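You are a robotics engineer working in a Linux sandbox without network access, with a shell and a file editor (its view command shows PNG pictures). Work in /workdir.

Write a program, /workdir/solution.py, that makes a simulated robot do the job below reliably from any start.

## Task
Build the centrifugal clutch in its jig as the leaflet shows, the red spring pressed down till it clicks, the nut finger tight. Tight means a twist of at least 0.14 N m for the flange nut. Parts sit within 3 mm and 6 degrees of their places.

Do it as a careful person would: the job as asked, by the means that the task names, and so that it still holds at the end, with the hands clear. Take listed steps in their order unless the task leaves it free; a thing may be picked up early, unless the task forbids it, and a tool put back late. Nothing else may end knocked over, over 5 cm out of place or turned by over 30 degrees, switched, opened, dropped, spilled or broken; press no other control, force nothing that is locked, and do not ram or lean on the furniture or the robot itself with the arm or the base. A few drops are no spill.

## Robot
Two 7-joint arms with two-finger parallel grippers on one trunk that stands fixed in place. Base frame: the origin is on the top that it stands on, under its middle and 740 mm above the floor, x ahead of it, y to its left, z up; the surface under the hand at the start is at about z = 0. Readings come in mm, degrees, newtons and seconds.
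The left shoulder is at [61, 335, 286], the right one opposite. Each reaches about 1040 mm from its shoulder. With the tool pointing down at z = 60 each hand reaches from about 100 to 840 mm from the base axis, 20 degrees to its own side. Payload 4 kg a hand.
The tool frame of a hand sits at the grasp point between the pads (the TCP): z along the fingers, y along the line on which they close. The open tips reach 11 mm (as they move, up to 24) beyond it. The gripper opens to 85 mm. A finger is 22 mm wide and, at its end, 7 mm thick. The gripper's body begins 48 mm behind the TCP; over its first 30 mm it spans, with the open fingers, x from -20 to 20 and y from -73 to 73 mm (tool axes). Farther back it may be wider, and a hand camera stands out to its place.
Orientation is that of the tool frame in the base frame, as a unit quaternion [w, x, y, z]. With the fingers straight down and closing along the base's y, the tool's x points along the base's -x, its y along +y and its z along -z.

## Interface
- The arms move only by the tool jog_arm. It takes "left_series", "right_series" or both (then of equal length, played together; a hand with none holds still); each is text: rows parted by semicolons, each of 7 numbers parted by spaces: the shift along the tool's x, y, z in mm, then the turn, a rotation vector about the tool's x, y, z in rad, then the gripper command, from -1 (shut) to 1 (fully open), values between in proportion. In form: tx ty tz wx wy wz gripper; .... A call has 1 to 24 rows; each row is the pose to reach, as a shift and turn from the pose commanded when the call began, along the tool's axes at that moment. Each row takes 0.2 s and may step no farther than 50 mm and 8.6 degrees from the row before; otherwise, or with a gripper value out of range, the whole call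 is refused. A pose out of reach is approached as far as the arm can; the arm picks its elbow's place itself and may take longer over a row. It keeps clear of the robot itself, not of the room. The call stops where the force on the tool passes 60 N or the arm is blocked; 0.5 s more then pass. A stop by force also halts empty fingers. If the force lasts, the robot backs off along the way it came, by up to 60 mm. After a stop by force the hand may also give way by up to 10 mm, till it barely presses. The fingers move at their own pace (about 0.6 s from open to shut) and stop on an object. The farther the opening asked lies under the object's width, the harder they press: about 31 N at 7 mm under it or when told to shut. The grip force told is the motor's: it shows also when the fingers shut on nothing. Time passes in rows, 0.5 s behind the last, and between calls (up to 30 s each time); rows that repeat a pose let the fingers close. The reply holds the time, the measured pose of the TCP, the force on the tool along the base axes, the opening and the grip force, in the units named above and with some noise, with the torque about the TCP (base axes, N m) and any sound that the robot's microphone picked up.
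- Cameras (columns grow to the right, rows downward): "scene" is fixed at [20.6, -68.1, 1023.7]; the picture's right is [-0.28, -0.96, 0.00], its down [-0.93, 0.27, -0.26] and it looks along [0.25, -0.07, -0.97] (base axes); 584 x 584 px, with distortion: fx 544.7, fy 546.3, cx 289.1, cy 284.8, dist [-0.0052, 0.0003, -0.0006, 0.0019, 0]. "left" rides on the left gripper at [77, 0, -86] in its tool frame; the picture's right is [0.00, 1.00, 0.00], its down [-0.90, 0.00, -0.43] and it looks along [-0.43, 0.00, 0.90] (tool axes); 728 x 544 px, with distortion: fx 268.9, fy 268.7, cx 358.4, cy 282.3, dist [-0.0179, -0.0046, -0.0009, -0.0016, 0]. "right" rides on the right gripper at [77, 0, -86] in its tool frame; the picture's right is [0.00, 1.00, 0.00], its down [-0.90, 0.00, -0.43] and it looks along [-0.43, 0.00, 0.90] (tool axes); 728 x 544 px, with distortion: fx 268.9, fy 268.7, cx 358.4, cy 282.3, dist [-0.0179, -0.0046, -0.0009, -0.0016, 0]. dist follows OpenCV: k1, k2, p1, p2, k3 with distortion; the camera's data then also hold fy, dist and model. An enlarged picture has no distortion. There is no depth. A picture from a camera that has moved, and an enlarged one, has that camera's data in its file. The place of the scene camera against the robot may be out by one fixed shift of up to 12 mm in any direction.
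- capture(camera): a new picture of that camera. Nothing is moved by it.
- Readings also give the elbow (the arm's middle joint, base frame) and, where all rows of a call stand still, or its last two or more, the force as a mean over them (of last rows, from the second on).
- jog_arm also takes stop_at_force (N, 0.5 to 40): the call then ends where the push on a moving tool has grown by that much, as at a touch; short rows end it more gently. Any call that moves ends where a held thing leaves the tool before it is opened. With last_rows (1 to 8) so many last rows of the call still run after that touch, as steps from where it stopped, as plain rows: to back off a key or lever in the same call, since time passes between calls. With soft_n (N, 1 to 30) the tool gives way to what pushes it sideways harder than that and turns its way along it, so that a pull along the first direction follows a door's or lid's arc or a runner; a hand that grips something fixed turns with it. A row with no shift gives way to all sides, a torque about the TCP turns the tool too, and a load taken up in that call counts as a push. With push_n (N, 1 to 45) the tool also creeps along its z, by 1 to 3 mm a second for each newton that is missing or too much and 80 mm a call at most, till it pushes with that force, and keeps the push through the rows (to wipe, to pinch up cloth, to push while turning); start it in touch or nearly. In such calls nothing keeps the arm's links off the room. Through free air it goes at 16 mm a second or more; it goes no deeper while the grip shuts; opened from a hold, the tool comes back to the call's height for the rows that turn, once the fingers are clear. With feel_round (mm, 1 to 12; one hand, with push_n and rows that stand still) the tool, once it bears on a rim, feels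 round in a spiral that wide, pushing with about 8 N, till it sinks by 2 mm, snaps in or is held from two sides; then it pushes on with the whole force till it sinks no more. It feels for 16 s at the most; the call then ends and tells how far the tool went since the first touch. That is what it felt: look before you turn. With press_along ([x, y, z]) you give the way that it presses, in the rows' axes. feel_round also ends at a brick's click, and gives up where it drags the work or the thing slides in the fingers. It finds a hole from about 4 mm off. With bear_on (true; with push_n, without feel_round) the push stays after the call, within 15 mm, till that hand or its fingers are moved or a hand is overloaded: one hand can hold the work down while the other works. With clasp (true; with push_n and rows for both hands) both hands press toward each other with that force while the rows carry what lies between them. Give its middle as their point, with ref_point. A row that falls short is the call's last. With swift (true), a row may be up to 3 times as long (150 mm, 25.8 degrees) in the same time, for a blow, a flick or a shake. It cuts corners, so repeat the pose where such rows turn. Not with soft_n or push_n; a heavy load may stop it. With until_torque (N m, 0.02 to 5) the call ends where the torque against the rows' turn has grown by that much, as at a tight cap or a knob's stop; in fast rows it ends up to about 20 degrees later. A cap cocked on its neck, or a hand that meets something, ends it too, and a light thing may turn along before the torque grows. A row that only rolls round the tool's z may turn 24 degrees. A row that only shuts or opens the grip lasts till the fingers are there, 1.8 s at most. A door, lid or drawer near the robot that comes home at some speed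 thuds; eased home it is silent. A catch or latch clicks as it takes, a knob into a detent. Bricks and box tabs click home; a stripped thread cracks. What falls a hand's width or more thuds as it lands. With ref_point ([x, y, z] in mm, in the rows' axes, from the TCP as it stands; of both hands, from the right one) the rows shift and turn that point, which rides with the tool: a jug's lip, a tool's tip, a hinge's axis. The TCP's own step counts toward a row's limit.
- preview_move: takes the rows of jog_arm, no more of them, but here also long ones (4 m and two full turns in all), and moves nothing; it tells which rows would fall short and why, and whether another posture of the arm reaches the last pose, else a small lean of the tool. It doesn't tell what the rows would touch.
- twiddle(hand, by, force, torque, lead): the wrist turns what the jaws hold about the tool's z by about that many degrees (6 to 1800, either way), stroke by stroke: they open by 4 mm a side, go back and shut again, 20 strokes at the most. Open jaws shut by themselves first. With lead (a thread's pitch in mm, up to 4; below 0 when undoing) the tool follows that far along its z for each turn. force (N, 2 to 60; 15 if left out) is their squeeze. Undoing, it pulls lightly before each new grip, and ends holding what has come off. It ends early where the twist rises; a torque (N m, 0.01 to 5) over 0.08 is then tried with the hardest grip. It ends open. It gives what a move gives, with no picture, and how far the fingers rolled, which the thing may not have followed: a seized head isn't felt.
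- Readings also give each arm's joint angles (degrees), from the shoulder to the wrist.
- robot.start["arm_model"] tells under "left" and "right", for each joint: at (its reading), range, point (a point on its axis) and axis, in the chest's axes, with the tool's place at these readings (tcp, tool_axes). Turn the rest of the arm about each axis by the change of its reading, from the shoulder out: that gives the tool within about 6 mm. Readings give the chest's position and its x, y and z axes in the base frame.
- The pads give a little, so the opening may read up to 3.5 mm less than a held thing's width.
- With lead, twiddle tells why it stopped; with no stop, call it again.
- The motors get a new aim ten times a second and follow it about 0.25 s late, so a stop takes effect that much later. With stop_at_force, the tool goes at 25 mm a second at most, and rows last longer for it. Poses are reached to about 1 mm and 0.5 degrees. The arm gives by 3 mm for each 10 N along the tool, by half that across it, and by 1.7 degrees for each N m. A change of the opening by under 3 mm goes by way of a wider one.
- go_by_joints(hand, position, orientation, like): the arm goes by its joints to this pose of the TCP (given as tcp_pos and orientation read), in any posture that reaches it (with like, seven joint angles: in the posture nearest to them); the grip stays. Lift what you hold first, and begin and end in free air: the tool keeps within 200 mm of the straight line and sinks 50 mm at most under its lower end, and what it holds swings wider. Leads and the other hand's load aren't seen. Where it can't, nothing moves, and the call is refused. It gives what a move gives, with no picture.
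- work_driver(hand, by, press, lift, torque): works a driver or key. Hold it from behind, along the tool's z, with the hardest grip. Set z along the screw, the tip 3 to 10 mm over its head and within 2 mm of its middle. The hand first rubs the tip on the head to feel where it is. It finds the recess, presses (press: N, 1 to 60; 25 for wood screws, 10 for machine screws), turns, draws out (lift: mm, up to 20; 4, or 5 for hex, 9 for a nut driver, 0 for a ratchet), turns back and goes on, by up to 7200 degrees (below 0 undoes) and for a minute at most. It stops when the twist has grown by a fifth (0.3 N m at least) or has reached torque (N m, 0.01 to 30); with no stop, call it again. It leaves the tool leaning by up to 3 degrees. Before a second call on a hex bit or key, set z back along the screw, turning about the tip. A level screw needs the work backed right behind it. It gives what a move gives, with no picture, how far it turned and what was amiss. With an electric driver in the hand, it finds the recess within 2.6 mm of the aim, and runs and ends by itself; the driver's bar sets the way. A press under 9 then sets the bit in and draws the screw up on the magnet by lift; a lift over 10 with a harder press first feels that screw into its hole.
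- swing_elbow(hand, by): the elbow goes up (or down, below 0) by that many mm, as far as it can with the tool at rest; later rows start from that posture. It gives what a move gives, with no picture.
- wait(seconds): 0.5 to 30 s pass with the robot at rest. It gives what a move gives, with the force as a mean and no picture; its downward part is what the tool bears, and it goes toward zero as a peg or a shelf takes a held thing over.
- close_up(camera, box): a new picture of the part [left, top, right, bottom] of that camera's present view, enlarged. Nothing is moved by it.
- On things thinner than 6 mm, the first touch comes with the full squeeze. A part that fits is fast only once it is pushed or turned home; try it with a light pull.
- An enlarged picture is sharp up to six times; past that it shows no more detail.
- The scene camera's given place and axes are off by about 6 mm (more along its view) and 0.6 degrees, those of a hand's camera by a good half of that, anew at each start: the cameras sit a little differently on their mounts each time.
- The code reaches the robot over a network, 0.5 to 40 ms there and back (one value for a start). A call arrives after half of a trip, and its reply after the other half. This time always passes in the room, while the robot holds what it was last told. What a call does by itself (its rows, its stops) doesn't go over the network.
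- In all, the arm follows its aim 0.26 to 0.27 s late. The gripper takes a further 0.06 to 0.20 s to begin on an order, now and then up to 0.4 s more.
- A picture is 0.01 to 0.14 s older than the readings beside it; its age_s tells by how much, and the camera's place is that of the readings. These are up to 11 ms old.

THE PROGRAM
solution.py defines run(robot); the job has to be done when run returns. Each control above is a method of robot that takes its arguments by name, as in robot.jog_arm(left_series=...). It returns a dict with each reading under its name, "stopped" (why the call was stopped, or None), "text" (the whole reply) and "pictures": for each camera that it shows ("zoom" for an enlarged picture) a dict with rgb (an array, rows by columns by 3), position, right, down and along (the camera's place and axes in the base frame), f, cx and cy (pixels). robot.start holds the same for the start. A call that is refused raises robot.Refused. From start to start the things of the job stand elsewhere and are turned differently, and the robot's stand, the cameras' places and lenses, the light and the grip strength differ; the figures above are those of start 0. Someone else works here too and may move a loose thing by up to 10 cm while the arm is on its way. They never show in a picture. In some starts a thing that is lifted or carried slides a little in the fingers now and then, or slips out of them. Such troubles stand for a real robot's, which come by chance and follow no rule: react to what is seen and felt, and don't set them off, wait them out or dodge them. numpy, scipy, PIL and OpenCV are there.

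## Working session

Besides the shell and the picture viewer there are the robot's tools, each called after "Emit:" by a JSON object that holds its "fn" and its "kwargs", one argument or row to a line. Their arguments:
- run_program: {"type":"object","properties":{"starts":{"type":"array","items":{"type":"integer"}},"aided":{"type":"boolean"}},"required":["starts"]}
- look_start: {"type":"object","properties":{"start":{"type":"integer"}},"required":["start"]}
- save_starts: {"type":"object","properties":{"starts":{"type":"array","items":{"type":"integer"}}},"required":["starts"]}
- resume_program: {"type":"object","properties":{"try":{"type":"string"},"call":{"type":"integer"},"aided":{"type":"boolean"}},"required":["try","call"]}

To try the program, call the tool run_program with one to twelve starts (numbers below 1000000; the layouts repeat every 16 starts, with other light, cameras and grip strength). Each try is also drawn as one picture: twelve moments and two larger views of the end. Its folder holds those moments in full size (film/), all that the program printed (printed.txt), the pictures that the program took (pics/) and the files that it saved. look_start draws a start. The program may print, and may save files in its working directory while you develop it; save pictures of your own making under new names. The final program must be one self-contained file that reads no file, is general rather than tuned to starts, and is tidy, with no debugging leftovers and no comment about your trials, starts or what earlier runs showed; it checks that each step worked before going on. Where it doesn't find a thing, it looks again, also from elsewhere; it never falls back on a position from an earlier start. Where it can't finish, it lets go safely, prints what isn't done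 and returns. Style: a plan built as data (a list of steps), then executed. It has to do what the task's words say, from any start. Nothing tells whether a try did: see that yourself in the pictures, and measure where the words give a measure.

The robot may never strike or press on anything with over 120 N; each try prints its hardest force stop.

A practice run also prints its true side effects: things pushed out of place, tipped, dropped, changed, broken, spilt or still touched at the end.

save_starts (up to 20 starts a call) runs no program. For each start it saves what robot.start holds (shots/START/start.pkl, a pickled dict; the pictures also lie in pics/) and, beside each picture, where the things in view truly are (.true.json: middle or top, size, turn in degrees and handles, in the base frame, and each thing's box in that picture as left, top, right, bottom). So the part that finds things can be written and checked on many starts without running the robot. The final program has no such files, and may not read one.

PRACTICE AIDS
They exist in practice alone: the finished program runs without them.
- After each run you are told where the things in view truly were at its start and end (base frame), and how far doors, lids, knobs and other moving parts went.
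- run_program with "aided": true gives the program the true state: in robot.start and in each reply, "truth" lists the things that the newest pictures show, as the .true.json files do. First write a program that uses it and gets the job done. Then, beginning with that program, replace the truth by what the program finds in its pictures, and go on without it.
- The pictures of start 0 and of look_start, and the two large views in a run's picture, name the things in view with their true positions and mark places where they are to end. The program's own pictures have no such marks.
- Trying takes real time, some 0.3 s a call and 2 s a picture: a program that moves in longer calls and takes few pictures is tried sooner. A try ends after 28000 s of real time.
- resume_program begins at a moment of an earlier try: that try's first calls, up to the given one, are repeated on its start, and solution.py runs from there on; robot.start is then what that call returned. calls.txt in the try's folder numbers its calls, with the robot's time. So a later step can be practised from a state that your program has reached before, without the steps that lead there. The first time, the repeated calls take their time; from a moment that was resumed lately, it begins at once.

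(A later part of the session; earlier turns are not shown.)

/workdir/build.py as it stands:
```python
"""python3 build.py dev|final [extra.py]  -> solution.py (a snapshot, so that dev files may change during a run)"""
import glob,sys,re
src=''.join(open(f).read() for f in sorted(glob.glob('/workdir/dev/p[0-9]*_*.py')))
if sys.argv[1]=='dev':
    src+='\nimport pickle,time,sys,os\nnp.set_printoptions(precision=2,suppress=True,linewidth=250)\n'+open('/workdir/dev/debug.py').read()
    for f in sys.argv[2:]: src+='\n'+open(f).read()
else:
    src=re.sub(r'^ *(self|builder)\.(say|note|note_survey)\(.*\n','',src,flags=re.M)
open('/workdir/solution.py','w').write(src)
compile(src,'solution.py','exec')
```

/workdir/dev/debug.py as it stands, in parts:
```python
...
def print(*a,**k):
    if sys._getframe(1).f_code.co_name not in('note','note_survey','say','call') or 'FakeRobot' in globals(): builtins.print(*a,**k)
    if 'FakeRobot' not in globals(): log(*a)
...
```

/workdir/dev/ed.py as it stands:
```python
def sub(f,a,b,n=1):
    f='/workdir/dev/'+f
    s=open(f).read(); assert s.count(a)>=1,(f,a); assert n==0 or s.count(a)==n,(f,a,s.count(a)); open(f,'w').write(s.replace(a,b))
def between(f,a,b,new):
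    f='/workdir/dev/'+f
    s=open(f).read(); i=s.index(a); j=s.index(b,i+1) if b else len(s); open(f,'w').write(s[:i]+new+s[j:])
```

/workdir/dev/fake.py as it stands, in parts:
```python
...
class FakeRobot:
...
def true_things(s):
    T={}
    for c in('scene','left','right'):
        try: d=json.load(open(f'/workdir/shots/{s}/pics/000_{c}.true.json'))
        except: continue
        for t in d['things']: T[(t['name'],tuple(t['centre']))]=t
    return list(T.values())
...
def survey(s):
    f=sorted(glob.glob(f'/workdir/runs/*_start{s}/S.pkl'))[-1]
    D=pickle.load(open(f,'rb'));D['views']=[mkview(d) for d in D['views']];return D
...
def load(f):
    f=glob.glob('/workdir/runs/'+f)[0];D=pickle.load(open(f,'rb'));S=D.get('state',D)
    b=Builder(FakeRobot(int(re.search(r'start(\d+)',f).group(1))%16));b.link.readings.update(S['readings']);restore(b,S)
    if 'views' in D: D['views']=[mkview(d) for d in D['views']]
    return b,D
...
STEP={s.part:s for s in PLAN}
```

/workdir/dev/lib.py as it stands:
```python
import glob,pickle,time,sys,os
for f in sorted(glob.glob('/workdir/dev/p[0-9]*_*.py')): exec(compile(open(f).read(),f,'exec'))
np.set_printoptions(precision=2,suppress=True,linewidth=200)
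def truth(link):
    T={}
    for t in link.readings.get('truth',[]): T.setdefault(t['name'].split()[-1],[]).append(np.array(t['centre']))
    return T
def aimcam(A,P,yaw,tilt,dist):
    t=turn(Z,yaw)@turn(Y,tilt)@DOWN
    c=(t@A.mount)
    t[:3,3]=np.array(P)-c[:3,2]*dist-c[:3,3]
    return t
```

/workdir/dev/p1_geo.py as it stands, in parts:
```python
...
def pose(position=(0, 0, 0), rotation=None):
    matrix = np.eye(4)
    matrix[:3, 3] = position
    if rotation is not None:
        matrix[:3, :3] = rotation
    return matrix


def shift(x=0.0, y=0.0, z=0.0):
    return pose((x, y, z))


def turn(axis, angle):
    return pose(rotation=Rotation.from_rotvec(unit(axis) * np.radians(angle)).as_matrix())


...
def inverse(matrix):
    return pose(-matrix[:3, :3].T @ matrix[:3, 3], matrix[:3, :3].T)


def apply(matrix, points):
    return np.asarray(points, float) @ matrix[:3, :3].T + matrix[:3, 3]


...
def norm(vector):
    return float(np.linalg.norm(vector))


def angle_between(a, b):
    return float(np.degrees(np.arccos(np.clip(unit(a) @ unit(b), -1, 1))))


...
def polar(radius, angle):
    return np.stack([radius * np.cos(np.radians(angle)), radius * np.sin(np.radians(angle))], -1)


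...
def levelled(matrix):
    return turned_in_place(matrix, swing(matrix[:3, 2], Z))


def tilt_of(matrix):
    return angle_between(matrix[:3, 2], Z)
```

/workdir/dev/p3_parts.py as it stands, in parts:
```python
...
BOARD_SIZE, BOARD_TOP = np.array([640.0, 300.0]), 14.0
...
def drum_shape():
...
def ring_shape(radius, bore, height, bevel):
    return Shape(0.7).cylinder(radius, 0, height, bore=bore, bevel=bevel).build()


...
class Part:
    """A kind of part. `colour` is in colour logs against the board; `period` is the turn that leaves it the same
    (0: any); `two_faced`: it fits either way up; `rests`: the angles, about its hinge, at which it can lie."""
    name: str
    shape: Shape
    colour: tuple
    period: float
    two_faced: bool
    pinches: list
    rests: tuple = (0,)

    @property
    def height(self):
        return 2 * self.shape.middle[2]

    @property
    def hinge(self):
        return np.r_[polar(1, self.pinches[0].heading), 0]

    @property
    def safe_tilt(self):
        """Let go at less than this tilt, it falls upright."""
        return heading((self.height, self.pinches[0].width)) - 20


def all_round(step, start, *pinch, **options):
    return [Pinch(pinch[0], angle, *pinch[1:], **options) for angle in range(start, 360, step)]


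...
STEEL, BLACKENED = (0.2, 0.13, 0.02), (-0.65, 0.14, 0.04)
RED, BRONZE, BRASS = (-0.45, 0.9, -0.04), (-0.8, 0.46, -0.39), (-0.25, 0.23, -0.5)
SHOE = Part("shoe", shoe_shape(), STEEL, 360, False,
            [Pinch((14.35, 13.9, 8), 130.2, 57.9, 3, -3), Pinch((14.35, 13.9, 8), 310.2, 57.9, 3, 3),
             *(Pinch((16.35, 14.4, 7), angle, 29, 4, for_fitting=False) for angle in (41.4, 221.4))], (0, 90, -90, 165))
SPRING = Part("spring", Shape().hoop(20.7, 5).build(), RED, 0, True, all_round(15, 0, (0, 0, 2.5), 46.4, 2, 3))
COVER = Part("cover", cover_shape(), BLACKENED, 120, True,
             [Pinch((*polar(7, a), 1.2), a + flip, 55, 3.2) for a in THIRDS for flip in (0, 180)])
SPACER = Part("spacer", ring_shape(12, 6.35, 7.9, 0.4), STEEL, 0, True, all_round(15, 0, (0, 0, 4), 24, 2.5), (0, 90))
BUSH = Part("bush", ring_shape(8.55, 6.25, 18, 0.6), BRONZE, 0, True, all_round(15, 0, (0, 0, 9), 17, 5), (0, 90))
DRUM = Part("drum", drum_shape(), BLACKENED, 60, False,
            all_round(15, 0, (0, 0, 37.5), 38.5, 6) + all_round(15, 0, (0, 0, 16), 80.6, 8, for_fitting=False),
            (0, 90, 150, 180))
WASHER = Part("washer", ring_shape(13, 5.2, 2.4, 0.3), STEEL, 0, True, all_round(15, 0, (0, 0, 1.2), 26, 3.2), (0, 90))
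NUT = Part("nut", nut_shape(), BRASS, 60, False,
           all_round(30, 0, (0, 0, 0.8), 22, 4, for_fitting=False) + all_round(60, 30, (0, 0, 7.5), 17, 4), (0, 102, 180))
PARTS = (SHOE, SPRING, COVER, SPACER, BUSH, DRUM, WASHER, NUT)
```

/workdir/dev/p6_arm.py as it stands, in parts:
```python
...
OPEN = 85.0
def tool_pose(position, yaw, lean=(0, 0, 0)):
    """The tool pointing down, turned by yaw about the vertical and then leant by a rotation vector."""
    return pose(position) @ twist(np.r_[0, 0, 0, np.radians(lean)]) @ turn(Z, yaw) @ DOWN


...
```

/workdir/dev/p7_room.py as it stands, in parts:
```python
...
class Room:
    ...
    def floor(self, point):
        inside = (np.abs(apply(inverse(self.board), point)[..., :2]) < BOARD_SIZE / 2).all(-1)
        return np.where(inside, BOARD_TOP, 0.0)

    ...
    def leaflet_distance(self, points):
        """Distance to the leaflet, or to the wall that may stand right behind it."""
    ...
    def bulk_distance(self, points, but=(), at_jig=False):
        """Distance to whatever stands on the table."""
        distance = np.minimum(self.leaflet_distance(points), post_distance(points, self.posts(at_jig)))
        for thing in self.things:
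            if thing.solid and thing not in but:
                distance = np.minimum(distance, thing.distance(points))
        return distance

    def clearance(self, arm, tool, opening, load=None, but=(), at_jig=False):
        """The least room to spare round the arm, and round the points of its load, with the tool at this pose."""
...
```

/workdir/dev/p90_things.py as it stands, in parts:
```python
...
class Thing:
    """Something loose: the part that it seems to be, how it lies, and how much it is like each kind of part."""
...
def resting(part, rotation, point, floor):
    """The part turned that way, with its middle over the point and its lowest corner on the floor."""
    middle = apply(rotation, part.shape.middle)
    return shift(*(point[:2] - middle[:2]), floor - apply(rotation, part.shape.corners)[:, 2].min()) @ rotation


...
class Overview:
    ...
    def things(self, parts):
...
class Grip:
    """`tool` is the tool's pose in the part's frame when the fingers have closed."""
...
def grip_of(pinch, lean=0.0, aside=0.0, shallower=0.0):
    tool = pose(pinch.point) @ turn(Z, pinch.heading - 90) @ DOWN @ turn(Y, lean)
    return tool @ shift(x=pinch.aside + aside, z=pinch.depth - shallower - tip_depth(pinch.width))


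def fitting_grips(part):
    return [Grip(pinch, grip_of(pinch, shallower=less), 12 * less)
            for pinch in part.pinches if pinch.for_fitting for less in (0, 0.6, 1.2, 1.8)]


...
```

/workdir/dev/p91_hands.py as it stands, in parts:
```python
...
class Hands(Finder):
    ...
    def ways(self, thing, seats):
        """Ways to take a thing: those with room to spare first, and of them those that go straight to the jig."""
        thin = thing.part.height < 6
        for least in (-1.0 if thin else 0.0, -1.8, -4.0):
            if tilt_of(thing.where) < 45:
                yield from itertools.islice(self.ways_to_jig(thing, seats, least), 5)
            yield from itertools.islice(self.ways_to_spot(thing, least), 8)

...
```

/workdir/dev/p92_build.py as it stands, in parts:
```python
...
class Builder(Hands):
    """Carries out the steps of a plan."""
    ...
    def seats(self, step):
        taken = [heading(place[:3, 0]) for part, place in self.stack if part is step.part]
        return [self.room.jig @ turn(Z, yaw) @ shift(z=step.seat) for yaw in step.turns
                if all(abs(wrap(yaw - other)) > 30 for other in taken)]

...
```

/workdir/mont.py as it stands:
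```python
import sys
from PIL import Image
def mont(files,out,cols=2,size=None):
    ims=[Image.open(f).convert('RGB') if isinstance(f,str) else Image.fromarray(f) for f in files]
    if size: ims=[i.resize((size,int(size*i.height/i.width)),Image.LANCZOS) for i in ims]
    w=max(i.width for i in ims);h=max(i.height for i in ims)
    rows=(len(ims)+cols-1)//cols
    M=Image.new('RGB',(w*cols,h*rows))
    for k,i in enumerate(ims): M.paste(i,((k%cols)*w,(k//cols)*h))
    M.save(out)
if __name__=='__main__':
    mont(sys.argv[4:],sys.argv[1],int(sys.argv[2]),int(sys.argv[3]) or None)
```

```bash
cd /workdir && cat > dev/layout.py <<'EOF'
exec(open('/workdir/dev/fake.py').read())
NAMES={'shoe':SHOE,'spring':SPRING,'cover':COVER,'spacer':SPACER,'bush':BUSH,'drum':DRUM,'washer':WASHER,'nut':NUT}
def layout(s):
    b=Builder(FakeRobot(s));r=b.room;T=true_things(s);D=survey(s) if glob.glob(f'/workdir/runs/*_start{s}/S.pkl') else None
    g=lambda n:[t for t in T if t['name'].split()[-1]==n]
    t=g('board')[0];r.board=pose((*t['centre'][:2],0))@turn(Z,t['yaw'])
    t=g('plate')[0];r.jig=pose((*t['centre'][:2],14))@turn(Z,t['yaw'])
    if D: r.jig=D['jig']
    t=g('leaflet')[0];r.leaflet=pose((*t['centre'][:2],0))@turn(Z,t['yaw'])@shift(y=-96.5)
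    for arm in b.arms:
        for bearing in arm.sense*np.array([25,10,0,-10,-20]):
            arm.home=tool_pose((*arm.shoulder[:2]+polar(300,bearing),345),bearing+90*arm.sense)
            if r.clearance(arm,arm.home,OPEN)>5: break
    seen=[]
    for n,p in NAMES.items():
        for t in g(n):
            if any(norm(np.array(t['centre'])-c)<5 for c in seen): continue
            seen.append(np.array(t['centre']))
            w=pose(t['centre'])@turn(Z,t['yaw'])@shift(*-p.shape.middle);th=Thing(p,w);th.true=t;r.things.append(th)
    r.marks=np.array([t.middle[:2] for t in r.things])
    return b
EOF
cat > /tmp/f.py <<'EOF'
exec(open('/workdir/dev/layout.py').read())
for s in map(int,sys.argv[1:]):
    b=layout(s);out=[]
    for th in list(b.room.things):
        if th.part is SHOE or th.true.get('tilt',0)>5: b.room.things.remove(th);continue
        w=next(b.ways(th,b.seats(STEP[th.part])),None)
        out.append(f"{th.part.name}:"+('NONE' if w is None else f"{w.arm.name[0]}{'' if w.to_jig else '-RELAY'}{round(angle_between((th.where@w.grip.tool)[:3,2],-Z)) or ''}"))
        b.room.things.remove(th)
    print(s,' '.join(out),flush=True)
EOF
python3 -c "
import json;print(json.load(open('/workdir/shots/0/pics/000_scene.true.json'))['things'][:12])" | cut -c1-900; (python3 /tmp/f.py 0 1 2 3 4 5 6 7 & python3 /tmp/f.py 8 9 10 11 12 13 14 15; wait)
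```

```text
[{'name': 'clutch shoe', 'centre': [104.0, 10.0, 8.0], 'size': [39.0, 45.0, 16.0], 'yaw': 152.0, 'tilt': 0, 'foot_top_z': [0.0, 16.0], 'box': [224, 387, 253, 407]}, {'name': 'clutch shoe', 'centre': [136.0, -154.0, 22.0], 'size': [39.0, 45.0, 16.0], 'yaw': -45.0, 'tilt': 0, 'foot_top_z': [14.0, 30.0], 'box': [302, 345, 333, 363]}, {'name': 'clutch shoe', 'centre': [332.0, 61.0, 22.0], 'size': [39.0, 45.0, 16.0], 'yaw': -126.0, 'tilt': 0, 'foot_top_z': [14.0, 30.0], 'box': [173, 272, 192, 301]}, {'name': 'three-cornered shoe cover', 'centre': [227.0, 170.0, 24.0], 'size': [62.0, 54.0, 2.0], 'yaw': -90.0, 'tilt': 0, 'foot_top_z': [23.0, 26.0], 'box': [122, 339, 156, 373]}, {'name': 'drum spacer', 'centre': [450.0, 10.0, 4.0], 'size': [24.0, 23.0, 8.0], 'yaw': -53.0, 'tilt': 180, 'foot_top_z': [0.0, 8.0], 'box': [189, 221, 201, 233]}, {'name': 'bronze bush', 'centre': [238.0, -159.0, 23.0],
0 spring:l cover:r bush:l washer:l nut:l
1 spring:l cover:r spacer:r bush:r washer:l nut:r
2 spring:l cover:r spacer:r bush:l washer:l
3 spring:l cover:r spacer:l bush:l drum:l washer:r nut:r-RELAY10
8 spring:l cover:r spacer:l-RELAY10 bush:l drum:r washer:l
4 spring:l cover:r spacer:l bush:l washer:r nut:l
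5 spring:l cover:r spacer:l bush:r drum:r washer:l nut:r
6 spring:l cover:l spacer:l bush:r washer:l nut:r
9 spring:l cover:l spacer:r bush:r-RELAY10 drum:l washer:l nut:r-RELAY10
10 spring:l cover:r spacer:r bush:r-RELAY10 drum:l washer:r nut:l-RELAY10
11 spring:l cover:l spacer:r bush:l drum:r washer:l nut:r
7 spring:l cover:l spacer:l bush:r-RELAY20 drum:r washer:r-RELAY10 nut:l
12 spring:l cover:l spacer:l-RELAY10 bush:r-RELAY30 drum:r washer:r-RELAY10 nut:r
13 spring:l cover:r spacer:l bush:r washer:l nut:r
14 spring:l cover:l spacer:r bush:r drum:l washer:l nut:r
15 spring:l cover:l spacer:l bush:l drum:r washer:r-RELAY10 nut:r
```

```bash
cd /workdir && cat > /tmp/fix3.py <<'EOF'
exec(open('/workdir/dev/ed.py').read())
sub('p3_parts.py','''at which it can lie."""''','''at which it can lie;
    `leans`: the slants of the hand with which it can be fitted."""''')
sub('p3_parts.py','''    rests: tuple = (0,)
''','''    rests: tuple = (0,)
    leans: tuple = (0,)
''')
between('p3_parts.py','SPACER = Part(','NUT = Part(','''SLANTS = (0, 12, -12)
SPACER = Part("spacer", ring_shape(12, 6.35, 7.9, 0.4), STEEL, 0, True,
              all_round(15, 0, (0, 0, 4), 24, 2), (0, 90), SLANTS)
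BUSH = Part("bush", ring_shape(8.55, 6.25, 18, 0.6), BRONZE, 0, True,
            all_round(15, 0, (0, 0, 9), 17, 5), (0, 90), SLANTS)
DRUM = Part("drum", drum_shape(), BLACKENED, 60, False,
            all_round(15, 0, (0, 0, 37.5), 38.5, 6) + all_round(15, 0, (0, 0, 16), 80.6, 8, for_fitting=False),
            (0, 90, 150, 180), SLANTS)
WASHER = Part("washer", ring_shape(13, 5.2, 2.4, 0.3), STEEL, 0, True,
              all_round(15, 0, (0, 0, 1.2), 26, 3.2), (0, 90), SLANTS)
''')
sub('p3_parts.py','(0, 0, 4), 24, 2)','(0, 0, 4), 24, 2.5)')
sub('p90_things.py','''    return [Grip(pinch, grip_of(pinch, shallower=less), 12 * less)
            for pinch in part.pinches if pinch.for_fitting for less in (0, 0.6, 1.2, 1.8)]
''','''    return [Grip(pinch, grip_of(pinch, lean, shallower=less), 12 * less + 7 * abs(lean))
            for pinch in part.pinches if pinch.for_fitting for lean in part.leans for less in (0, 0.6, 1.2, 1.8)]
''')
EOF
python3 /tmp/fix3.py; python3 /tmp/f.py 7 8 9 10 12 15 &
cat > /tmp/g.py <<'EOF'
exec(open('/workdir/dev/layout.py').read())
rng=np.random.default_rng(int(sys.argv[1]))
for it in range(int(sys.argv[2])):
    s=int(rng.integers(16));b=layout(s);r=b.room
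    part=PARTS[rng.integers(8)];rest=part.rests[rng.integers(len(part.rests))]
    r.things=[t for t in r.things if PARTS.index(t.part)>PARTS.index(part)]
    while True:
        p=apply(r.board,(rng.uniform(-330,330),rng.uniform(-200,165),0));p[2]=r.floor(p)
        e=np.abs(apply(inverse(r.board),p)[:2])-BOARD_SIZE/2
        if r.bulk_distance(p[None]+5*Z)[0]>part.shape.radius*.8 and abs(e.max())>part.shape.radius*.7 and p[0]>70: break
    w=resting(part,turn(Z,rng.uniform(0,360))@turn(part.hinge,rest),p,p[2]);out=[];t0=time.time()
    for k in range(4):
        th=Thing(part,w);r.things.append(th)
        way=next(b.ways(th,b.seats(STEP[part])),None);r.things.remove(th)
        if way is None: out.append('NONE');break
        out.append(f"{way.arm.name[0]}{round(angle_between((w@way.grip.tool)[:3,2],-Z))}>{'JIG' if way.to_jig else round(tilt_of(way.goal))}")
        if way.to_jig: break
        w=way.goal
        if tilt_of(w)<50: w=resting(part,levelled(pose(rotation=w[:3,:3])),w[:3,3],14)
    print(s,part.name,rest,p.round(),round(r.leaflet_distance(p[None])[0]),round(norm(p[:2]-r.jig[:2,3])),out,round(time.time()-t0),flush=True)
EOF
timeout 500 python3 /tmp/g.py 1 60; wait
```

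```text
7 spring:l cover:l spacer:l bush:l12 drum:r washer:l12 nut:l
8 spring:l cover:r spacer:l12 bush:l drum:r washer:l
7 bush 90 [285.  24.  14.] 216 129 ['l20>20', 'r0>JIG'] 14
9 spring:l cover:l spacer:r bush:r12 drum:l washer:l nut:r-RELAY10
10 spring:l cover:r spacer:r bush:r12 drum:l washer:r nut:l-RELAY10
15 cover 0 [ 140. -183.    0.] 333 183 ['l0>0', 'r0>JIG'] 14
6 washer 90 [418.  62.  14.] 86 149 ['l30>20', 'l0>JIG'] 15
12 spring:l cover:l spacer:l12 bush:r-RELAY30 drum:r washer:r12 nut:r
15 spring:l cover:l spacer:l bush:l drum:r washer:r12 nut:r
1 spacer 90 [154.  14.  14.] 281 132 ['l30>0', 'l0>JIG'] 7
2 shoe 165 [257. 145.  14.] 190 145 ['l25>90', 'l20>20', 'r0>JIG'] 3
11 nut 0 [231. -77.  14.] 257 93 ['r0>JIG'] 0
11 cover 0 [153. -23.   0.] 322 169 ['r0>JIG'] 0
15 washer 90 [ 225. -211.   14.] 263 113 ['l10>20', 'l0>JIG'] 12
9 bush 90 [ 329. -311.   14.] 130 220 ['l20>20', 'l0>JIG'] 10
8 washer 0 [ 150. -250.   14.] 285 233 ['l0>0', 'l0>JIG'] 49
3 washer 90 [699.   2.  14.] 188 249 ['l0>40', 'r0>JIG'] 7
13 nut 0 [393. -46.  14.] 112 121 ['r0>JIG'] 0
15 cover 0 [363.  38.  14.] 139 193 ['l0>JIG'] 0
15 nut 180 [ 457. -138.   14.] 56 137 ['r40>102', 'l22>20', 'l0>JIG'] 19
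2 bush 90 [ 382. -277.   14.] 78 299 ['r42>20', 'l0>JIG'] 27
1 drum 90 [196.  32.  14.] 244 111 ['l10>20', 'l0>JIG'] 12
3 drum 0 [ 382. -168.    0.] 339 200 ['r0>JIG'] 1
8 spacer 90 [ 219. -138.   14.] 225 102 ['l10>20', 'l0>JIG'] 18
1 bush 90 [397.  -5.  14.] 65 134 ['r60>0', 'l0>JIG'] 4
1 washer 0 [152. -79.  14.] 284 122 ['r0>JIG'] 1
5 shoe 0 [107. 160.   0.] 313 229 ['r20>0', 'l0>JIG'] 5
14 washer 0 [217. 145.  14.] 229 251 ['r0>JIG'] 1
11 spacer 90 [ 395. -274.   14.] 111 237 ['r20>20', 'l0>JIG'] 18
4 spacer 90 [192. -96.  14.] 269 283 ['r40>0', 'l0>JIG'] 6
5 spring 0 [290. 123.  14.] 155 125 ['l0>JIG'] 0
5 nut 180 [ 357. -192.   14.] 100 211 ['r30>102', 'r2>40', 'l0>JIG'] 24
5 nut 180 [108.  -0.   0.] 314 162 ['r20>102', 'r2>40', 'l0>JIG'] 23
11 bush 0 [315. 192.  14.] 183 242 ['l0>JIG'] 1
15 cover 0 [ 322. -327.   14.] 176 178 ['r0>JIG'] 0
1 nut 102 [389.  85.  14.] 72 180 ['l12>40', 'l0>JIG'] 14
6 nut 180 [273. 156.  14.] 212 211 ['l40>102', 'r12>40', 'l0>JIG'] 17
1 washer 90 [ 270. -178.   14.] 178 128 ['r40>20', 'l0>JIG'] 25
6 spring 0 [ 203. -341.   14.] 290 314 ['l0>JIG'] 0
6 drum 180 [364.  43.  14.] 134 102 ['l40>90', 'l30>0', 'r0>JIG'] 13
5 spacer 90 [ 242. -164.   14.] 203 167 ['r20>20', 'l0>JIG'] 17
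8 spacer 90 [ 176. -379.    0.] 255 343 ['r30>40', 'l0>JIG'] 34
3 bush 0 [536. -38.  14.] 226 104 ['r0>JIG'] 1
12 spacer 0 [ 266. -115.   14.] 224 65 ['r12>JIG'] 3
12 spring 0 [335.  33.  14.] 157 184 ['l0>JIG'] 0
10 washer 90 [688.  97.  14.] 109 251 ['l40>20', 'r0>JIG'] 22
9 cover 0 [ 172. -287.   14.] 270 211 ['l0>JIG'] 0
4 nut 180 [476. 112.  14.] 83 96 ['l30>102', 'r12>40', 'l0>JIG'] 23
13 bush 90 [376. 257.  14.] 122 214 ['l10>20', 'r0>JIG'] 5
0 bush 0 [ 181. -193.   14.] 258 169 ['l0>JIG'] 1
0 shoe 90 [276. 153.  14.] 173 203 ['l10>20', 'r0>JIG'] 2
2 nut 180 [ 371. -300.   14.] 88 316 ['r40>102', 'r22>40', 'r0>JIG'] 22
```

```bash
cd /workdir && python3 build.py dev
```

```text
(no output)
```

Emit:
{"fn": "run_program", "kwargs": {
  "starts": [17,18,19,21,22,23,24,25,26,28,29,30]
}}

```text
start 17: the program ran to its end; ended at 1157 s after 548 calls; force stops 0; side effects: none; picture: runs/014_start17/film.png
truly, at the start (base frame, mm): clutch shoe middle [106.0, 36.0, 8.0], turned -9.0 degrees; clutch shoe middle [267.0, -128.0, 22.0], turned -31.0 degrees; clutch shoe middle [404.0, -84.0, 22.0], turned 135.0 degrees; three-cornered shoe cover middle [227.0, 170.0, 24.0], turned -90.0 degrees; drum spacer middle [159.0, 114.0, 18.0], turned 121.0 degrees; bronze bush middle [313.0, -319.0, 23.0], turned 152.0 degrees; sprocket drum middle [98.0, -126.0, 30.0], turned -56.0 degrees; drum washer middle [210.0, -280.0, 24.0], turned -90.0 degrees; red garter spring middle [325.0, 170.0, 26.0], turned -90.0 degrees; flange nut middle [427.0, -216.0, 20.0], turned 31.0 degrees; clutch leaflet middle [560.0, -50.0, 133.0], turned -90.0 degrees; clutch back plate middle [270.0, -50.0, 63.0], turned -90.0 degrees; clutch board middle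 [280.0, -50.0, 14.0], turned -90.0 degrees
truly, at the end (base frame, mm): clutch shoe middle [286.0, -36.0, 61.0], turned -2.0 degrees; clutch shoe middle [250.0, -43.0, 61.0], turned 119.0 degrees; clutch shoe middle [274.0, -70.0, 61.0], turned -121.0 degrees; three-cornered shoe cover middle [277.0, -50.0, 70.0], turned -91.0 degrees; drum spacer middle [270.0, -50.0, 76.0], turned 125.0 degrees; bronze bush middle [270.0, -50.0, 89.0], turned 149.0 degrees; sprocket drum middle [269.0, -49.0, 75.0], turned -48.0 degrees; drum washer middle [270.0, -50.0, 99.0], turned -87.0 degrees; red garter spring middle [270.0, -50.0, 66.0], turned -139.0 degrees; flange nut middle [270.0, -50.0, 106.0], turned 42.0 degrees
Done: first shoe.
Done: second shoe.
Done: third shoe.
Done: red spring.
cover: the cover is not in the fingers.
Done: cover.
Done: spacer.
Done: bush.
Done: drum.
Done: washer.
flange nut: it isn't home yet.
Done: flange nut.

start 18: the program ran to its end; ended at 784 s after 378 calls; force stops 0; side effects: none; picture: runs/014_start18/film.png
truly, at the start (base frame, mm): clutch shoe middle [241.0, 306.0, 22.0], turned -75.0 degrees; clutch shoe middle [117.0, 136.0, 15.0], turned 141.0 degrees; clutch shoe middle [234.0, 100.0, 22.0], turned 126.0 degrees; three-cornered shoe cover middle [227.0, 220.0, 24.0], turned -90.0 degrees; drum spacer middle [339.0, -220.0, 18.0], turned 177.0 degrees; bronze bush middle [136.0, 82.0, 23.0], turned 139.0 degrees; sprocket drum middle [101.0, -158.0, 30.0], turned 35.0 degrees; drum washer middle [210.0, -230.0, 24.0], turned -90.0 degrees; red garter spring middle [325.0, 220.0, 26.0], turned -90.0 degrees; flange nut middle [454.0, -108.0, 9.0], turned -33.0 degrees; clutch leaflet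 middle [560.0, 0.0, 133.0], turned -90.0 degrees; clutch back plate middle [270.0, 0.0, 63.0], turned -90.0 degrees; clutch board middle [280.0, 0.0, 14.0], turned -90.0 degrees
truly, at the end (base frame, mm): clutch shoe middle [250.0, 7.0, 61.0], turned 120.0 degrees; clutch shoe middle [286.0, 14.0, 61.0], turned 0.0 degrees; clutch shoe middle [275.0, -21.0, 61.0], turned -120.0 degrees; three-cornered shoe cover middle [227.0, 220.0, 24.0], turned -90.0 degrees; drum spacer middle [339.0, -220.0, 18.0], turned 177.0 degrees; bronze bush middle [136.0, 82.0, 23.0], turned 139.0 degrees; sprocket drum middle [101.0, -158.0, 30.0], turned 35.0 degrees; drum washer middle [210.0, -230.0, 24.0], turned -90.0 degrees; red garter spring middle [270.0, 0.0, 66.0], turned -141.0 degrees; flange nut middle [454.0, -108.0, 9.0], turned -33.0 degrees; clutch back plate middle [270.0, 0.0, 63.0], turned -90.0 degrees; clutch board middle [280.0, 0.0, 14.0], turned -90.0 degrees; clutch leaflet middle [560.0, 0.0, 133.0], turned -90.0 degrees
Done: first shoe.
Done: second shoe.
third shoe: there is no clear way for the shoe.
Laying the shoe down: there is no clear way for the shoe.
Done: third shoe.
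Done: red spring.
cover: the left arm can't get out of the way.
cover: the left arm can't get out of the way.
cover: the left arm can't get out of the way.
cover: the left arm can't get out of the way.
cover: the left arm can't get out of the way.
cover: the left arm can't get out of the way.
cover: the left arm can't get out of the way.
cover: the left arm can't get out of the way.
cover: the left arm can't get out of the way.
cover: the left arm can't get out of the way.
cover: the left arm can't get out of the way.
cover: the left arm can't get out of the way.
Stopped, as the cover doesn't go on. Not done: cover, spacer, bush, drum, washer, flange nut.

start 19: the program ran to its end; ended at 883 s after 427 calls; force stops 0; side effects: none; picture: runs/014_start19/film.png
truly, at the start (base frame, mm): clutch shoe middle [207.0, -91.0, 22.0], turned 4.0 degrees; clutch shoe middle [473.0, 141.0, 22.0], turned 131.0 degrees; clutch shoe middle [402.0, -151.0, 8.0], turned 36.0 degrees; three-cornered shoe cover middle [230.0, -23.0, 24.0], turned 0.0 degrees; drum spacer middle [522.0, 10.0, 18.0], turned -42.0 degrees; bronze bush middle [518.0, 50.0, 23.0], turned -85.0 degrees; sprocket drum middle [658.0, 88.0, 36.0], turned 36.0 degrees; drum washer middle [680.0, -40.0, 24.0], turned 0.0 degrees; red garter spring middle [230.0, 75.0, 26.0], turned 0.0 degrees; flange nut middle [739.0, -82.0, 20.0], turned 40.0 degrees; clutch leaflet middle [441.0, 308.0, 133.0], turned -1.0 degrees; clutch back plate middle [450.0, 20.0, 63.0], turned 0.0 degrees; clutch board middle [450.0, 30.0, 14.0], turned 0.0 degrees
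truly, at the end (base frame, mm): clutch shoe middle [437.0, 35.0, 61.0], turned 91.0 degrees; clutch shoe middle [444.0, 0.0, 61.0], turned -150.0 degrees; clutch shoe middle [471.0, 24.0, 61.0], turned -29.0 degrees; three-cornered shoe cover middle [450.0, 26.0, 70.0], turned 0.0 degrees; drum spacer middle [451.0, 20.0, 76.0], turned 65.0 degrees; bronze bush middle [451.0, 20.0, 89.0], turned -11.0 degrees; sprocket drum middle [451.0, 20.0, 75.0], turned 29.0 degrees; drum washer middle [451.0, 20.0, 99.0], turned -12.0 degrees; red garter spring middle [450.0, 20.0, 66.0], turned 33.0 degrees; flange nut middle [450.0, 20.0, 106.0], turned -136.0 degrees; clutch leaflet middle [441.0, 308.0, 133.0], turned -1.0 degrees; clutch back plate middle [450.0, 20.0, 63.0], turned 0.0 degrees; clutch board middle [450.0, 30.0, 14.0], turned 0.0 degrees
Done: first shoe.
Done: second shoe.
Done: third shoe.
red spring: it isn't home yet.
Done: red spring.
Done: cover.
Done: spacer.
Done: bush.
Done: drum.
Done: washer.
Done: flange nut.

start 21: the program ran to its end; ended at 1188 s after 585 calls; force stops 0; side effects: none; picture: runs/014_start21/film.png
truly, at the start (base frame, mm): clutch shoe middle [96.0, 2.0, 8.0], turned 38.0 degrees; clutch shoe middle [306.0, 297.0, 22.0], turned -70.0 degrees; clutch shoe middle [263.0, -141.0, 22.0], turned -78.0 degrees; three-cornered shoe cover middle [227.0, 220.0, 24.0], turned -90.0 degrees; drum spacer middle [341.0, 5.0, 18.0], turned -86.0 degrees; bronze bush middle [333.0, -307.0, 23.0], turned -74.0 degrees; sprocket drum middle [392.0, -181.0, 36.0], turned 102.0 degrees; drum washer middle [210.0, -230.0, 24.0], turned -90.0 degrees; red garter spring middle [325.0, 220.0, 26.0], turned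 -90.0 degrees; flange nut middle [403.0, -66.0, 20.0], turned 23.0 degrees; clutch leaflet middle [557.0, -7.0, 133.0], turned -89.0 degrees; clutch back plate middle [270.0, 0.0, 63.0], turned -90.0 degrees; clutch board middle [280.0, 0.0, 14.0], turned -90.0 degrees
truly, at the end (base frame, mm): clutch shoe middle [286.0, 14.0, 61.0], turned 0.0 degrees; clutch shoe middle [274.0, -20.0, 61.0], turned -120.0 degrees; clutch shoe middle [250.0, 7.0, 61.0], turned 120.0 degrees; three-cornered shoe cover middle [278.0, 1.0, 70.0], turned -91.0 degrees; drum spacer middle [270.0, 0.0, 76.0], turned 50.0 degrees; bronze bush middle [270.0, 0.0, 89.0], turned -83.0 degrees; sprocket drum middle [270.0, 0.0, 75.0], turned 89.0 degrees; drum washer middle [271.0, 0.0, 99.0], turned -85.0 degrees; red garter spring middle [270.0, 0.0, 66.0], turned -82.0 degrees; flange nut middle [270.0, 0.0, 106.0], turned 60.0 degrees
Done: first shoe.
second shoe: the shoe is no longer where it was.
Done: second shoe.
Done: third shoe.
Done: red spring.
cover: the left arm can't get out of the way.
cover: the left arm can't get out of the way.
cover: the left arm can't get out of the way.
cover: the left arm can't get out of the way.
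cover: the left arm can't get out of the way.
cover: the left arm can't get out of the way.
cover: the left arm can't get out of the way.
cover: the left arm can't get out of the way.
cover: the left arm can't get out of the way.
cover: the left arm can't get out of the way.
cover: the left arm can't get out of the way.
Done: cover.
Done: spacer.
Done: bush.
Done: drum.
Done: washer.
Done: flange nut.

start 22: the program ran to its end; ended at 1001 s after 483 calls; force stops 0; side effects: none; picture: runs/014_start22/film.png
truly, at the start (base frame, mm): clutch shoe middle [447.0, 202.0, 22.0], turned 135.0 degrees; clutch shoe middle [453.0, -95.0, 22.0], turned -32.0 degrees; clutch shoe middle [273.0, -169.0, 22.0], turned 24.0 degrees; three-cornered shoe cover middle [277.0, 170.0, 24.0], turned -90.0 degrees; drum spacer middle [474.0, 89.0, 18.0], turned 106.0 degrees; bronze bush middle [407.0, -3.0, 23.0], turned 176.0 degrees; sprocket drum middle [151.0, -206.0, 30.0], turned -174.0 degrees; drum washer middle [260.0, -280.0, 24.0], turned -90.0 degrees; red garter spring middle [375.0, 170.0, 26.0], turned -90.0 degrees; flange nut middle [228.0, -114.0, 20.0], turned -87.0 degrees; clutch leaflet middle [609.0, -64.0, 133.0], turned -88.0 degrees; clutch back plate middle [320.0, -50.0, 63.0], turned -90.0 degrees; clutch board middle [330.0, -50.0, 14.0], turned -90.0 degrees
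truly, at the end (base frame, mm): clutch shoe middle [301.0, -43.0, 61.0], turned 120.0 degrees; clutch shoe middle [324.0, -70.0, 61.0], turned -120.0 degrees; clutch shoe middle [336.0, -37.0, 61.0], turned 0.0 degrees; three-cornered shoe cover middle [327.0, -50.0, 70.0], turned -91.0 degrees; drum spacer middle [320.0, -50.0, 76.0], turned 105.0 degrees; bronze bush middle [320.0, -50.0, 89.0], turned 170.0 degrees; sprocket drum middle [320.0, -51.0, 75.0], turned 149.0 degrees; drum washer middle [320.0, -50.0, 99.0], turned -83.0 degrees; red garter spring middle [320.0, -50.0, 66.0], turned -163.0 degrees; flange nut middle [320.0, -50.0, 106.0], turned -46.0 degrees
Done: first shoe.
Done: second shoe.
Done: third shoe.
Done: red spring.
Done: cover.
Done: spacer.
Done: bush.
Done: drum.
washer: the right arm can't get out of the way.
washer: the right arm can't get out of the way.
washer: the right arm can't get out of the way.
Done: washer.
Done: flange nut.

start 23: the program ran to its end; ended at 1456 s after 668 calls; force stops 0; side effects: none; picture: runs/014_start23/film.png
truly, at the start (base frame, mm): clutch shoe middle [445.0, 181.0, 22.0], turned 96.0 degrees; clutch shoe middle [415.0, -90.0, 22.0], turned -60.0 degrees; clutch shoe middle [163.0, -147.0, 8.0], turned 155.0 degrees; three-cornered shoe cover middle [277.0, 120.0, 24.0], turned -90.0 degrees; drum spacer middle [471.0, 27.0, 18.0], turned -107.0 degrees; bronze bush middle [216.0, -386.0, 23.0], turned -84.0 degrees; sprocket drum middle [438.0, -263.0, 36.0], turned -155.0 degrees; drum washer middle [260.0, -330.0, 24.0], turned -90.0 degrees; red garter spring middle [375.0, 120.0, 26.0], turned -90.0 degrees; flange nut middle [209.0, -301.0, 20.0], turned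 147.0 degrees; clutch leaflet middle [615.0, -97.0, 133.0], turned -91.0 degrees; clutch back plate middle [320.0, -100.0, 63.0], turned -90.0 degrees; clutch board middle [330.0, -100.0, 14.0], turned -90.0 degrees
truly, at the end (base frame, mm): clutch shoe middle [300.0, -93.0, 61.0], turned 121.0 degrees; clutch shoe middle [336.0, -86.0, 61.0], turned 0.0 degrees; clutch shoe middle [325.0, -120.0, 61.0], turned -120.0 degrees; three-cornered shoe cover middle [328.0, -99.0, 70.0], turned -90.0 degrees; drum spacer middle [320.0, -100.0, 75.0], turned -73.0 degrees; bronze bush middle [320.0, -100.0, 88.0], turned 88.0 degrees; sprocket drum middle [319.0, -99.0, 75.0], turned -152.0 degrees; drum washer middle [258.0, -323.0, 24.0], turned -111.0 degrees; red garter spring middle [320.0, -99.0, 66.0], turned -152.0 degrees; flange nut middle [209.0, -301.0, 20.0], turned 147.0 degrees; clutch back plate middle [320.0, -99.0, 63.0], turned -90.0 degrees; clutch board middle [330.0, -100.0, 14.0], turned -90.0 degrees; clutch leaflet middle [615.0, -97.0, 133.0], turned -91.0 degrees
Done: first shoe.
Done: second shoe.
Done: third shoe.
Done: red spring.
Done: cover.
Done: spacer.
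Done: bush.
Done: drum.
washer: there is no clear way for the washer.
washer: the right arm can't get out of the way.
washer: the right arm can't get out of the way.
washer: the right arm can't get out of the way.
washer: the right arm can't get out of the way.
washer: the right arm can't get out of the way.
washer: the right arm can't get out of the way.
washer: the right arm can't get out of the way.
washer: the right arm can't get out of the way.
washer: the right arm can't get out of the way.
washer: the right arm can't get out of the way.
washer: the right arm can't get out of the way.
Stopped, as the washer doesn't go on. Not done: washer, flange nut.

start 24: the program ran to its end; ended at 971 s after 512 calls; force stops 0; side effects: none; picture: runs/014_start24/film.png
truly, at the start (base frame, mm): clutch shoe middle [102.0, 4.0, 8.0], turned 33.0 degrees; clutch shoe middle [150.0, -129.0, 22.0], turned -14.0 degrees; clutch shoe middle [155.0, 139.0, 22.0], turned -9.0 degrees; three-cornered shoe cover middle [227.0, 170.0, 24.0], turned -90.0 degrees; drum spacer middle [110.0, -218.0, 4.0], turned -105.0 degrees; bronze bush middle [196.0, -328.0, 23.0], turned -75.0 degrees; sprocket drum middle [394.0, -148.0, 36.0], turned 76.0 degrees; drum washer middle [210.0, -280.0, 24.0], turned -90.0 degrees; red garter spring middle [325.0, 170.0, 26.0], turned -90.0 degrees; flange nut middle [202.0, -400.0, 6.0], turned -53.0 degrees; clutch leaflet middle [563.0, -72.0, 133.0], turned -91.0 degrees; clutch back plate middle [270.0, -50.0, 63.0], turned -90.0 degrees; clutch board middle [280.0, -50.0, 14.0], turned -90.0 degrees
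truly, at the end (base frame, mm): clutch shoe middle [274.0, -70.0, 61.0], turned -120.0 degrees; clutch shoe middle [286.0, -36.0, 61.0], turned 0.0 degrees; clutch shoe middle [251.0, -43.0, 61.0], turned 120.0 degrees; three-cornered shoe cover middle [277.0, -49.0, 70.0], turned -90.0 degrees; drum spacer middle [270.0, -50.0, 76.0], turned 162.0 degrees; bronze bush middle [193.0, -329.0, 23.0], turned -74.0 degrees; sprocket drum middle [394.0, -148.0, 36.0], turned 76.0 degrees; drum washer middle [210.0, -280.0, 24.0], turned -90.0 degrees; red garter spring middle [270.0, -50.0, 66.0], turned -134.0 degrees; flange nut middle [202.0, -400.0, 6.0], turned -53.0 degrees; clutch back plate middle [270.0, -50.0, 63.0], turned -90.0 degrees; clutch board middle [280.0, -50.0, 14.0], turned -90.0 degrees; clutch leaflet middle [563.0, -72.0, 133.0], turned -91.0 degrees
Done: first shoe.
Done: second shoe.
Done: third shoe.
Done: red spring.
Done: cover.
Done: spacer.
bush: the right arm can't get out of the way.
bush: there is no clear way for the bush.
Laying the bush down: there is no clear way for the bush.
bush: the right arm can't get out of the way.
bush: there is no clear way for the bush.
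Laying the bush down: there is no clear way for the bush.
bush: the right arm can't get out of the way.
bush: there is no clear way for the bush.
Laying the bush down: there is no clear way for the bush.
bush: the right arm can't get out of the way.
bush: the right arm can't get out of the way.
bush: the right arm can't get out of the way.
bush: the right arm can't get out of the way.
bush: there is no clear way for the bush.
Laying the bush down: there is no clear way for the bush.
bush: the right arm can't get out of the way.
Stopped, as the bush doesn't go on. Not done: bush, drum, washer, flange nut.

start 25: the program ran to its end; ended at 1151 s after 544 calls; force stops 0; side effects: none; picture: runs/014_start25/film.png
truly, at the start (base frame, mm): clutch shoe middle [113.0, -19.0, 14.0], turned 129.0 degrees; clutch shoe middle [107.0, -161.0, 16.0], turned 57.0 degrees; clutch shoe middle [347.0, -95.0, 22.0], turned -55.0 degrees; three-cornered shoe cover middle [227.0, 120.0, 24.0], turned -90.0 degrees; drum spacer middle [417.0, -52.0, 18.0], turned 14.0 degrees; bronze bush middle [288.0, -313.0, 23.0], turned 93.0 degrees; sprocket drum middle [401.0, 37.0, 36.0], turned 8.0 degrees; drum washer middle [210.0, -330.0, 24.0], turned -90.0 degrees; red garter spring middle [325.0, 120.0, 26.0], turned -90.0 degrees; flange nut middle [245.0, -391.0, 20.0], turned -135.0 degrees; clutch leaflet middle [565.0, -125.0, 133.0], turned -90.0 degrees; clutch back plate middle [270.0, -100.0, 63.0], turned -90.0 degrees; clutch board middle [280.0, -100.0, 14.0], turned -90.0 degrees
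truly, at the end (base frame, mm): clutch shoe middle [274.0, -120.0, 61.0], turned -120.0 degrees; clutch shoe middle [250.0, -93.0, 61.0], turned 121.0 degrees; clutch shoe middle [285.0, -86.0, 61.0], turned 0.0 degrees; three-cornered shoe cover middle [277.0, -100.0, 70.0], turned -91.0 degrees; drum spacer middle [270.0, -100.0, 76.0], turned 18.0 degrees; bronze bush middle [270.0, -100.0, 89.0], turned 124.0 degrees; sprocket drum middle [270.0, -100.0, 75.0], turned 15.0 degrees; drum washer middle [270.0, -100.0, 99.0], turned -23.0 degrees; red garter spring middle [270.0, -100.0, 66.0], turned -154.0 degrees; flange nut middle [270.0, -100.0, 106.0], turned -2.0 degrees
Done: first shoe.
Done: second shoe.
Done: third shoe.
red spring: it isn't home yet.
Done: red spring.
Done: cover.
Done: spacer.
Done: bush.
Done: drum.
washer: there is no clear way for the washer.
washer: the right arm was stopped on its way: stopped in row 6 (right hand): the held thing left the tool; the commanded pose is now the measured one.
Done: washer.
Done: flange nut.

start 26: the program ran to its end; ended at 996 s after 488 calls; force stops 0; side effects: none; picture: runs/014_start26/film.png
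truly, at the start (base frame, mm): clutch shoe middle [354.0, 153.0, 22.0], turned 58.0 degrees; clutch shoe middle [582.0, 175.0, 22.0], turned -93.0 degrees; clutch shoe middle [490.0, 129.0, 22.0], turned 115.0 degrees; three-cornered shoe cover middle [230.0, -23.0, 24.0], turned 0.0 degrees; drum spacer middle [427.0, -152.0, 4.0], turned 79.0 degrees; bronze bush middle [748.0, -82.0, 23.0], turned -51.0 degrees; sprocket drum middle [593.0, 52.0, 36.0], turned -128.0 degrees; drum washer middle [680.0, -40.0, 24.0], turned 0.0 degrees; red garter spring middle [230.0, 75.0, 26.0], turned 0.0 degrees; flange nut middle [767.0, 64.0, 20.0], turned -45.0 degrees; clutch back plate middle [450.0, 20.0, 63.0], turned 0.0 degrees; clutch board middle [450.0, 30.0, 14.0], turned 0.0 degrees; clutch leaflet middle [450.0, 310.0, 133.0], turned 0.0 degrees
truly, at the end (base frame, mm): clutch shoe middle [471.0, 24.0, 61.0], turned -31.0 degrees; clutch shoe middle [443.0, 0.0, 61.0], turned -149.0 degrees; clutch shoe middle [436.0, 35.0, 61.0], turned 90.0 degrees; three-cornered shoe cover middle [450.0, 27.0, 70.0], turned 0.0 degrees; drum spacer middle [450.0, 20.0, 76.0], turned 74.0 degrees; bronze bush middle [450.0, 20.0, 89.0], turned 47.0 degrees; sprocket drum middle [450.0, 19.0, 75.0], turned -136.0 degrees; drum washer middle [450.0, 20.0, 99.0], turned -2.0 degrees; red garter spring middle [450.0, 20.0, 66.0], turned 5.0 degrees; flange nut middle [450.0, 20.0, 106.0], turned 43.0 degrees; clutch leaflet middle [450.0, 310.0, 133.0], turned 0.0 degrees; clutch back plate middle [450.0, 20.0, 63.0], turned 0.0 degrees; clutch board middle [450.0, 30.0, 14.0], turned 0.0 degrees
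Done: first shoe.
second shoe: the left arm was stopped on its way: stopped in row 10 (left hand): the held thing left the tool; the commanded pose is now the measured one.
Done: second shoe.
third shoe: the shoe is not in the fingers.
Done: third shoe.
Done: red spring.
cover: the cover is not in the fingers.
Done: cover.
Done: spacer.
Done: bush.
Done: drum.
Done: washer.
Done: flange nut.

start 28: the program ran to its end; ended at 1244 s after 563 calls; force stops 0; side effects: none; picture: runs/014_start28/film.png
truly, at the start (base frame, mm): clutch shoe middle [163.0, -130.0, 15.0], turned 83.0 degrees; clutch shoe middle [404.0, -183.0, 22.0], turned 54.0 degrees; clutch shoe middle [460.0, 28.0, 22.0], turned -78.0 degrees; three-cornered shoe cover middle [277.0, 70.0, 24.0], turned -90.0 degrees; drum spacer middle [152.0, -316.0, 4.0], turned 8.0 degrees; bronze bush middle [170.0, -216.0, 9.0], turned -178.0 degrees; sprocket drum middle [445.0, -375.0, 36.0], turned 95.0 degrees; drum washer middle [260.0, -380.0, 24.0], turned -90.0 degrees; red garter spring middle [375.0, 70.0, 26.0], turned -90.0 degrees; flange nut middle [371.0, -424.0, 20.0], turned 125.0 degrees; clutch leaflet middle [609.0, -175.0, 133.0], turned -88.0 degrees; clutch back plate middle [320.0, -150.0, 63.0], turned -90.0 degrees; clutch board middle [330.0, -150.0, 14.0], turned -90.0 degrees
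truly, at the end (base frame, mm): clutch shoe middle [336.0, -136.0, 61.0], turned 0.0 degrees; clutch shoe middle [300.0, -143.0, 61.0], turned 120.0 degrees; clutch shoe middle [324.0, -170.0, 61.0], turned -121.0 degrees; three-cornered shoe cover middle [327.0, -150.0, 70.0], turned -91.0 degrees; sprocket drum middle [320.0, -150.0, 75.0], turned 96.0 degrees; drum washer middle [320.0, -150.0, 99.0], turned -56.0 degrees; red garter spring middle [320.0, -150.0, 66.0], turned -46.0 degrees; flange nut middle [320.0, -150.0, 106.0], turned 148.0 degrees; clutch back plate middle [320.0, -150.0, 63.0], turned -91.0 degrees
first shoe: the shoe is no longer where it was.
Done: first shoe.
Done: second shoe.
third shoe: the left arm was stopped on its way: stopped in row 17 (left hand): the held thing left the tool; the commanded pose is now the measured one.
Done: third shoe.
Done: red spring.
Done: cover.
Done: spacer.
bush: the fingers met something beside the bush.
Done: bush.
Done: drum.
Done: washer.
Done: flange nut.

start 29: the program ran to its end; ended at 622 s after 340 calls; force stops 0; side effects: none; picture: runs/014_start29/film.png
truly, at the start (base frame, mm): clutch shoe middle [167.0, 12.0, 17.0], turned -167.0 degrees; clutch shoe middle [243.0, 163.0, 22.0], turned 23.0 degrees; clutch shoe middle [452.0, 13.0, 22.0], turned -78.0 degrees; three-cornered shoe cover middle [277.0, 270.0, 24.0], turned -90.0 degrees; drum spacer middle [407.0, 106.0, 18.0], turned -10.0 degrees; bronze bush middle [438.0, -162.0, 23.0], turned 65.0 degrees; sprocket drum middle [211.0, -276.0, 32.0], turned -96.0 degrees; drum washer middle [260.0, -180.0, 24.0], turned -90.0 degrees; red garter spring middle [375.0, 270.0, 26.0], turned -90.0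 degrees; flange nut middle [152.0, -62.0, 6.0], turned 175.0 degrees; clutch back plate middle [320.0, 50.0, 63.0], turned -90.0 degrees; clutch leaflet middle [606.0, 94.0, 133.0], turned -89.0 degrees; clutch board middle [330.0, 50.0, 14.0], turned -90.0 degrees
truly, at the end (base frame, mm): clutch shoe middle [300.0, 57.0, 61.0], turned 121.0 degrees; clutch shoe middle [336.0, 64.0, 61.0], turned 0.0 degrees; clutch shoe middle [324.0, 30.0, 61.0], turned -120.0 degrees; three-cornered shoe cover middle [277.0, 270.0, 24.0], turned -90.0 degrees; drum spacer middle [407.0, 106.0, 18.0], turned -10.0 degrees; bronze bush middle [438.0, -162.0, 23.0], turned 65.0 degrees; sprocket drum middle [211.0, -276.0, 32.0], turned -96.0 degrees; drum washer middle [260.0, -180.0, 24.0], turned -90.0 degrees; red garter spring middle [320.0, 50.0, 66.0], turned -161.0 degrees; flange nut middle [152.0, -62.0, 6.0], turned 175.0 degrees; clutch back plate middle [320.0, 50.0, 63.0], turned -90.0 degrees; clutch board middle [330.0, 50.0, 14.0], turned -90.0 degrees; clutch leaflet middle [606.0, 94.0, 133.0], turned -89.0 degrees; fuel filter packet middle [200.0, -675.0, 10.0], turned -85.0 degrees
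Done: first shoe.
Done: second shoe.
Done: third shoe.
Done: red spring.
cover: the left arm can't get out of the way.
cover: the left arm can't get out of the way.
cover: the left arm can't get out of the way.
cover: the left arm can't get out of the way.
cover: the left arm can't get out of the way.
cover: the left arm can't get out of the way.
cover: the left arm can't get out of the way.
cover: the left arm can't get out of the way.
cover: the left arm can't get out of the way.
cover: the left arm can't get out of the way.
cover: the left arm can't get out of the way.
cover: the left arm can't get out of the way.
Stopped, as the cover doesn't go on. Not done: cover, spacer, bush, drum, washer, flange nut.

start 30: the program ran to its end; ended at 1480 s after 785 calls; force stops 0; side effects: none; picture: runs/014_start30/film.png
truly, at the start (base frame, mm): clutch shoe middle [197.0, -124.0, 22.0], turned -176.0 degrees; clutch shoe middle [421.0, 103.0, 22.0], turned -71.0 degrees; clutch shoe middle [116.0, 20.0, 15.0], turned -8.0 degrees; three-cornered shoe cover middle [227.0, 120.0, 24.0], turned -90.0 degrees; drum spacer middle [375.0, -375.0, 18.0], turned 180.0 degrees; bronze bush middle [389.0, -307.0, 23.0], turned -85.0 degrees; sprocket drum middle [286.0, -243.0, 36.0], turned -115.0 degrees; drum washer middle [210.0, -330.0, 24.0], turned -90.0 degrees; red garter spring middle [325.0, 120.0, 26.0], turned -90.0 degrees; flange nut middle [411.0, -212.0, 20.0], turned 177.0 degrees; clutch leaflet middle [564.0, -13.0, 133.0], turned -90.0 degrees; clutch back plate middle [270.0, -100.0, 63.0], turned -90.0 degrees; clutch board middle [280.0, -100.0, 14.0], turned -90.0 degrees
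truly, at the end (base frame, mm): clutch shoe middle [286.0, -86.0, 61.0], turned 1.0 degrees; clutch shoe middle [274.0, -120.0, 61.0], turned -120.0 degrees; three-cornered shoe cover middle [277.0, -100.0, 70.0], turned -90.0 degrees; drum spacer middle [270.0, -100.0, 75.0], turned -171.0 degrees; bronze bush middle [270.0, -100.0, 88.0], turned -74.0 degrees; sprocket drum middle [270.0, -100.0, 75.0], turned -104.0 degrees; drum washer middle [235.0, -98.0, 83.0], turned -54.0 degrees; red garter spring middle [270.0, -100.0, 66.0], turned -150.0 degrees; flange nut middle [411.0, -212.0, 20.0], turned 177.0 degrees
truly, parts that move: service kit box left back ear turns from 90 (shut) to 0 (open) degrees: 0 at the start, 0 to 0 on the way, 0 at the end; service kit box left lid wing turns from 90 (shut) to 0 (open) degrees: 0 at the start, 0 to 0 on the way, 0 at the end
first shoe: the shoe is no longer where it was.
Done: first shoe.
Done: second shoe.
Done: third shoe.
Done: red spring.
Done: cover.
Done: spacer.
Done: bush.
Done: drum.
washer: there is no clear way for the washer.
washer: the left arm was stopped: stopped in row 2 (left hand): the held thing left the tool; the commanded pose is now the measured one.
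washer: the washer is not in the fingers.
washer: the fingers met something beside the washer.
Stopped, as no washer is to be seen. Not done: washer, flange nut.
```

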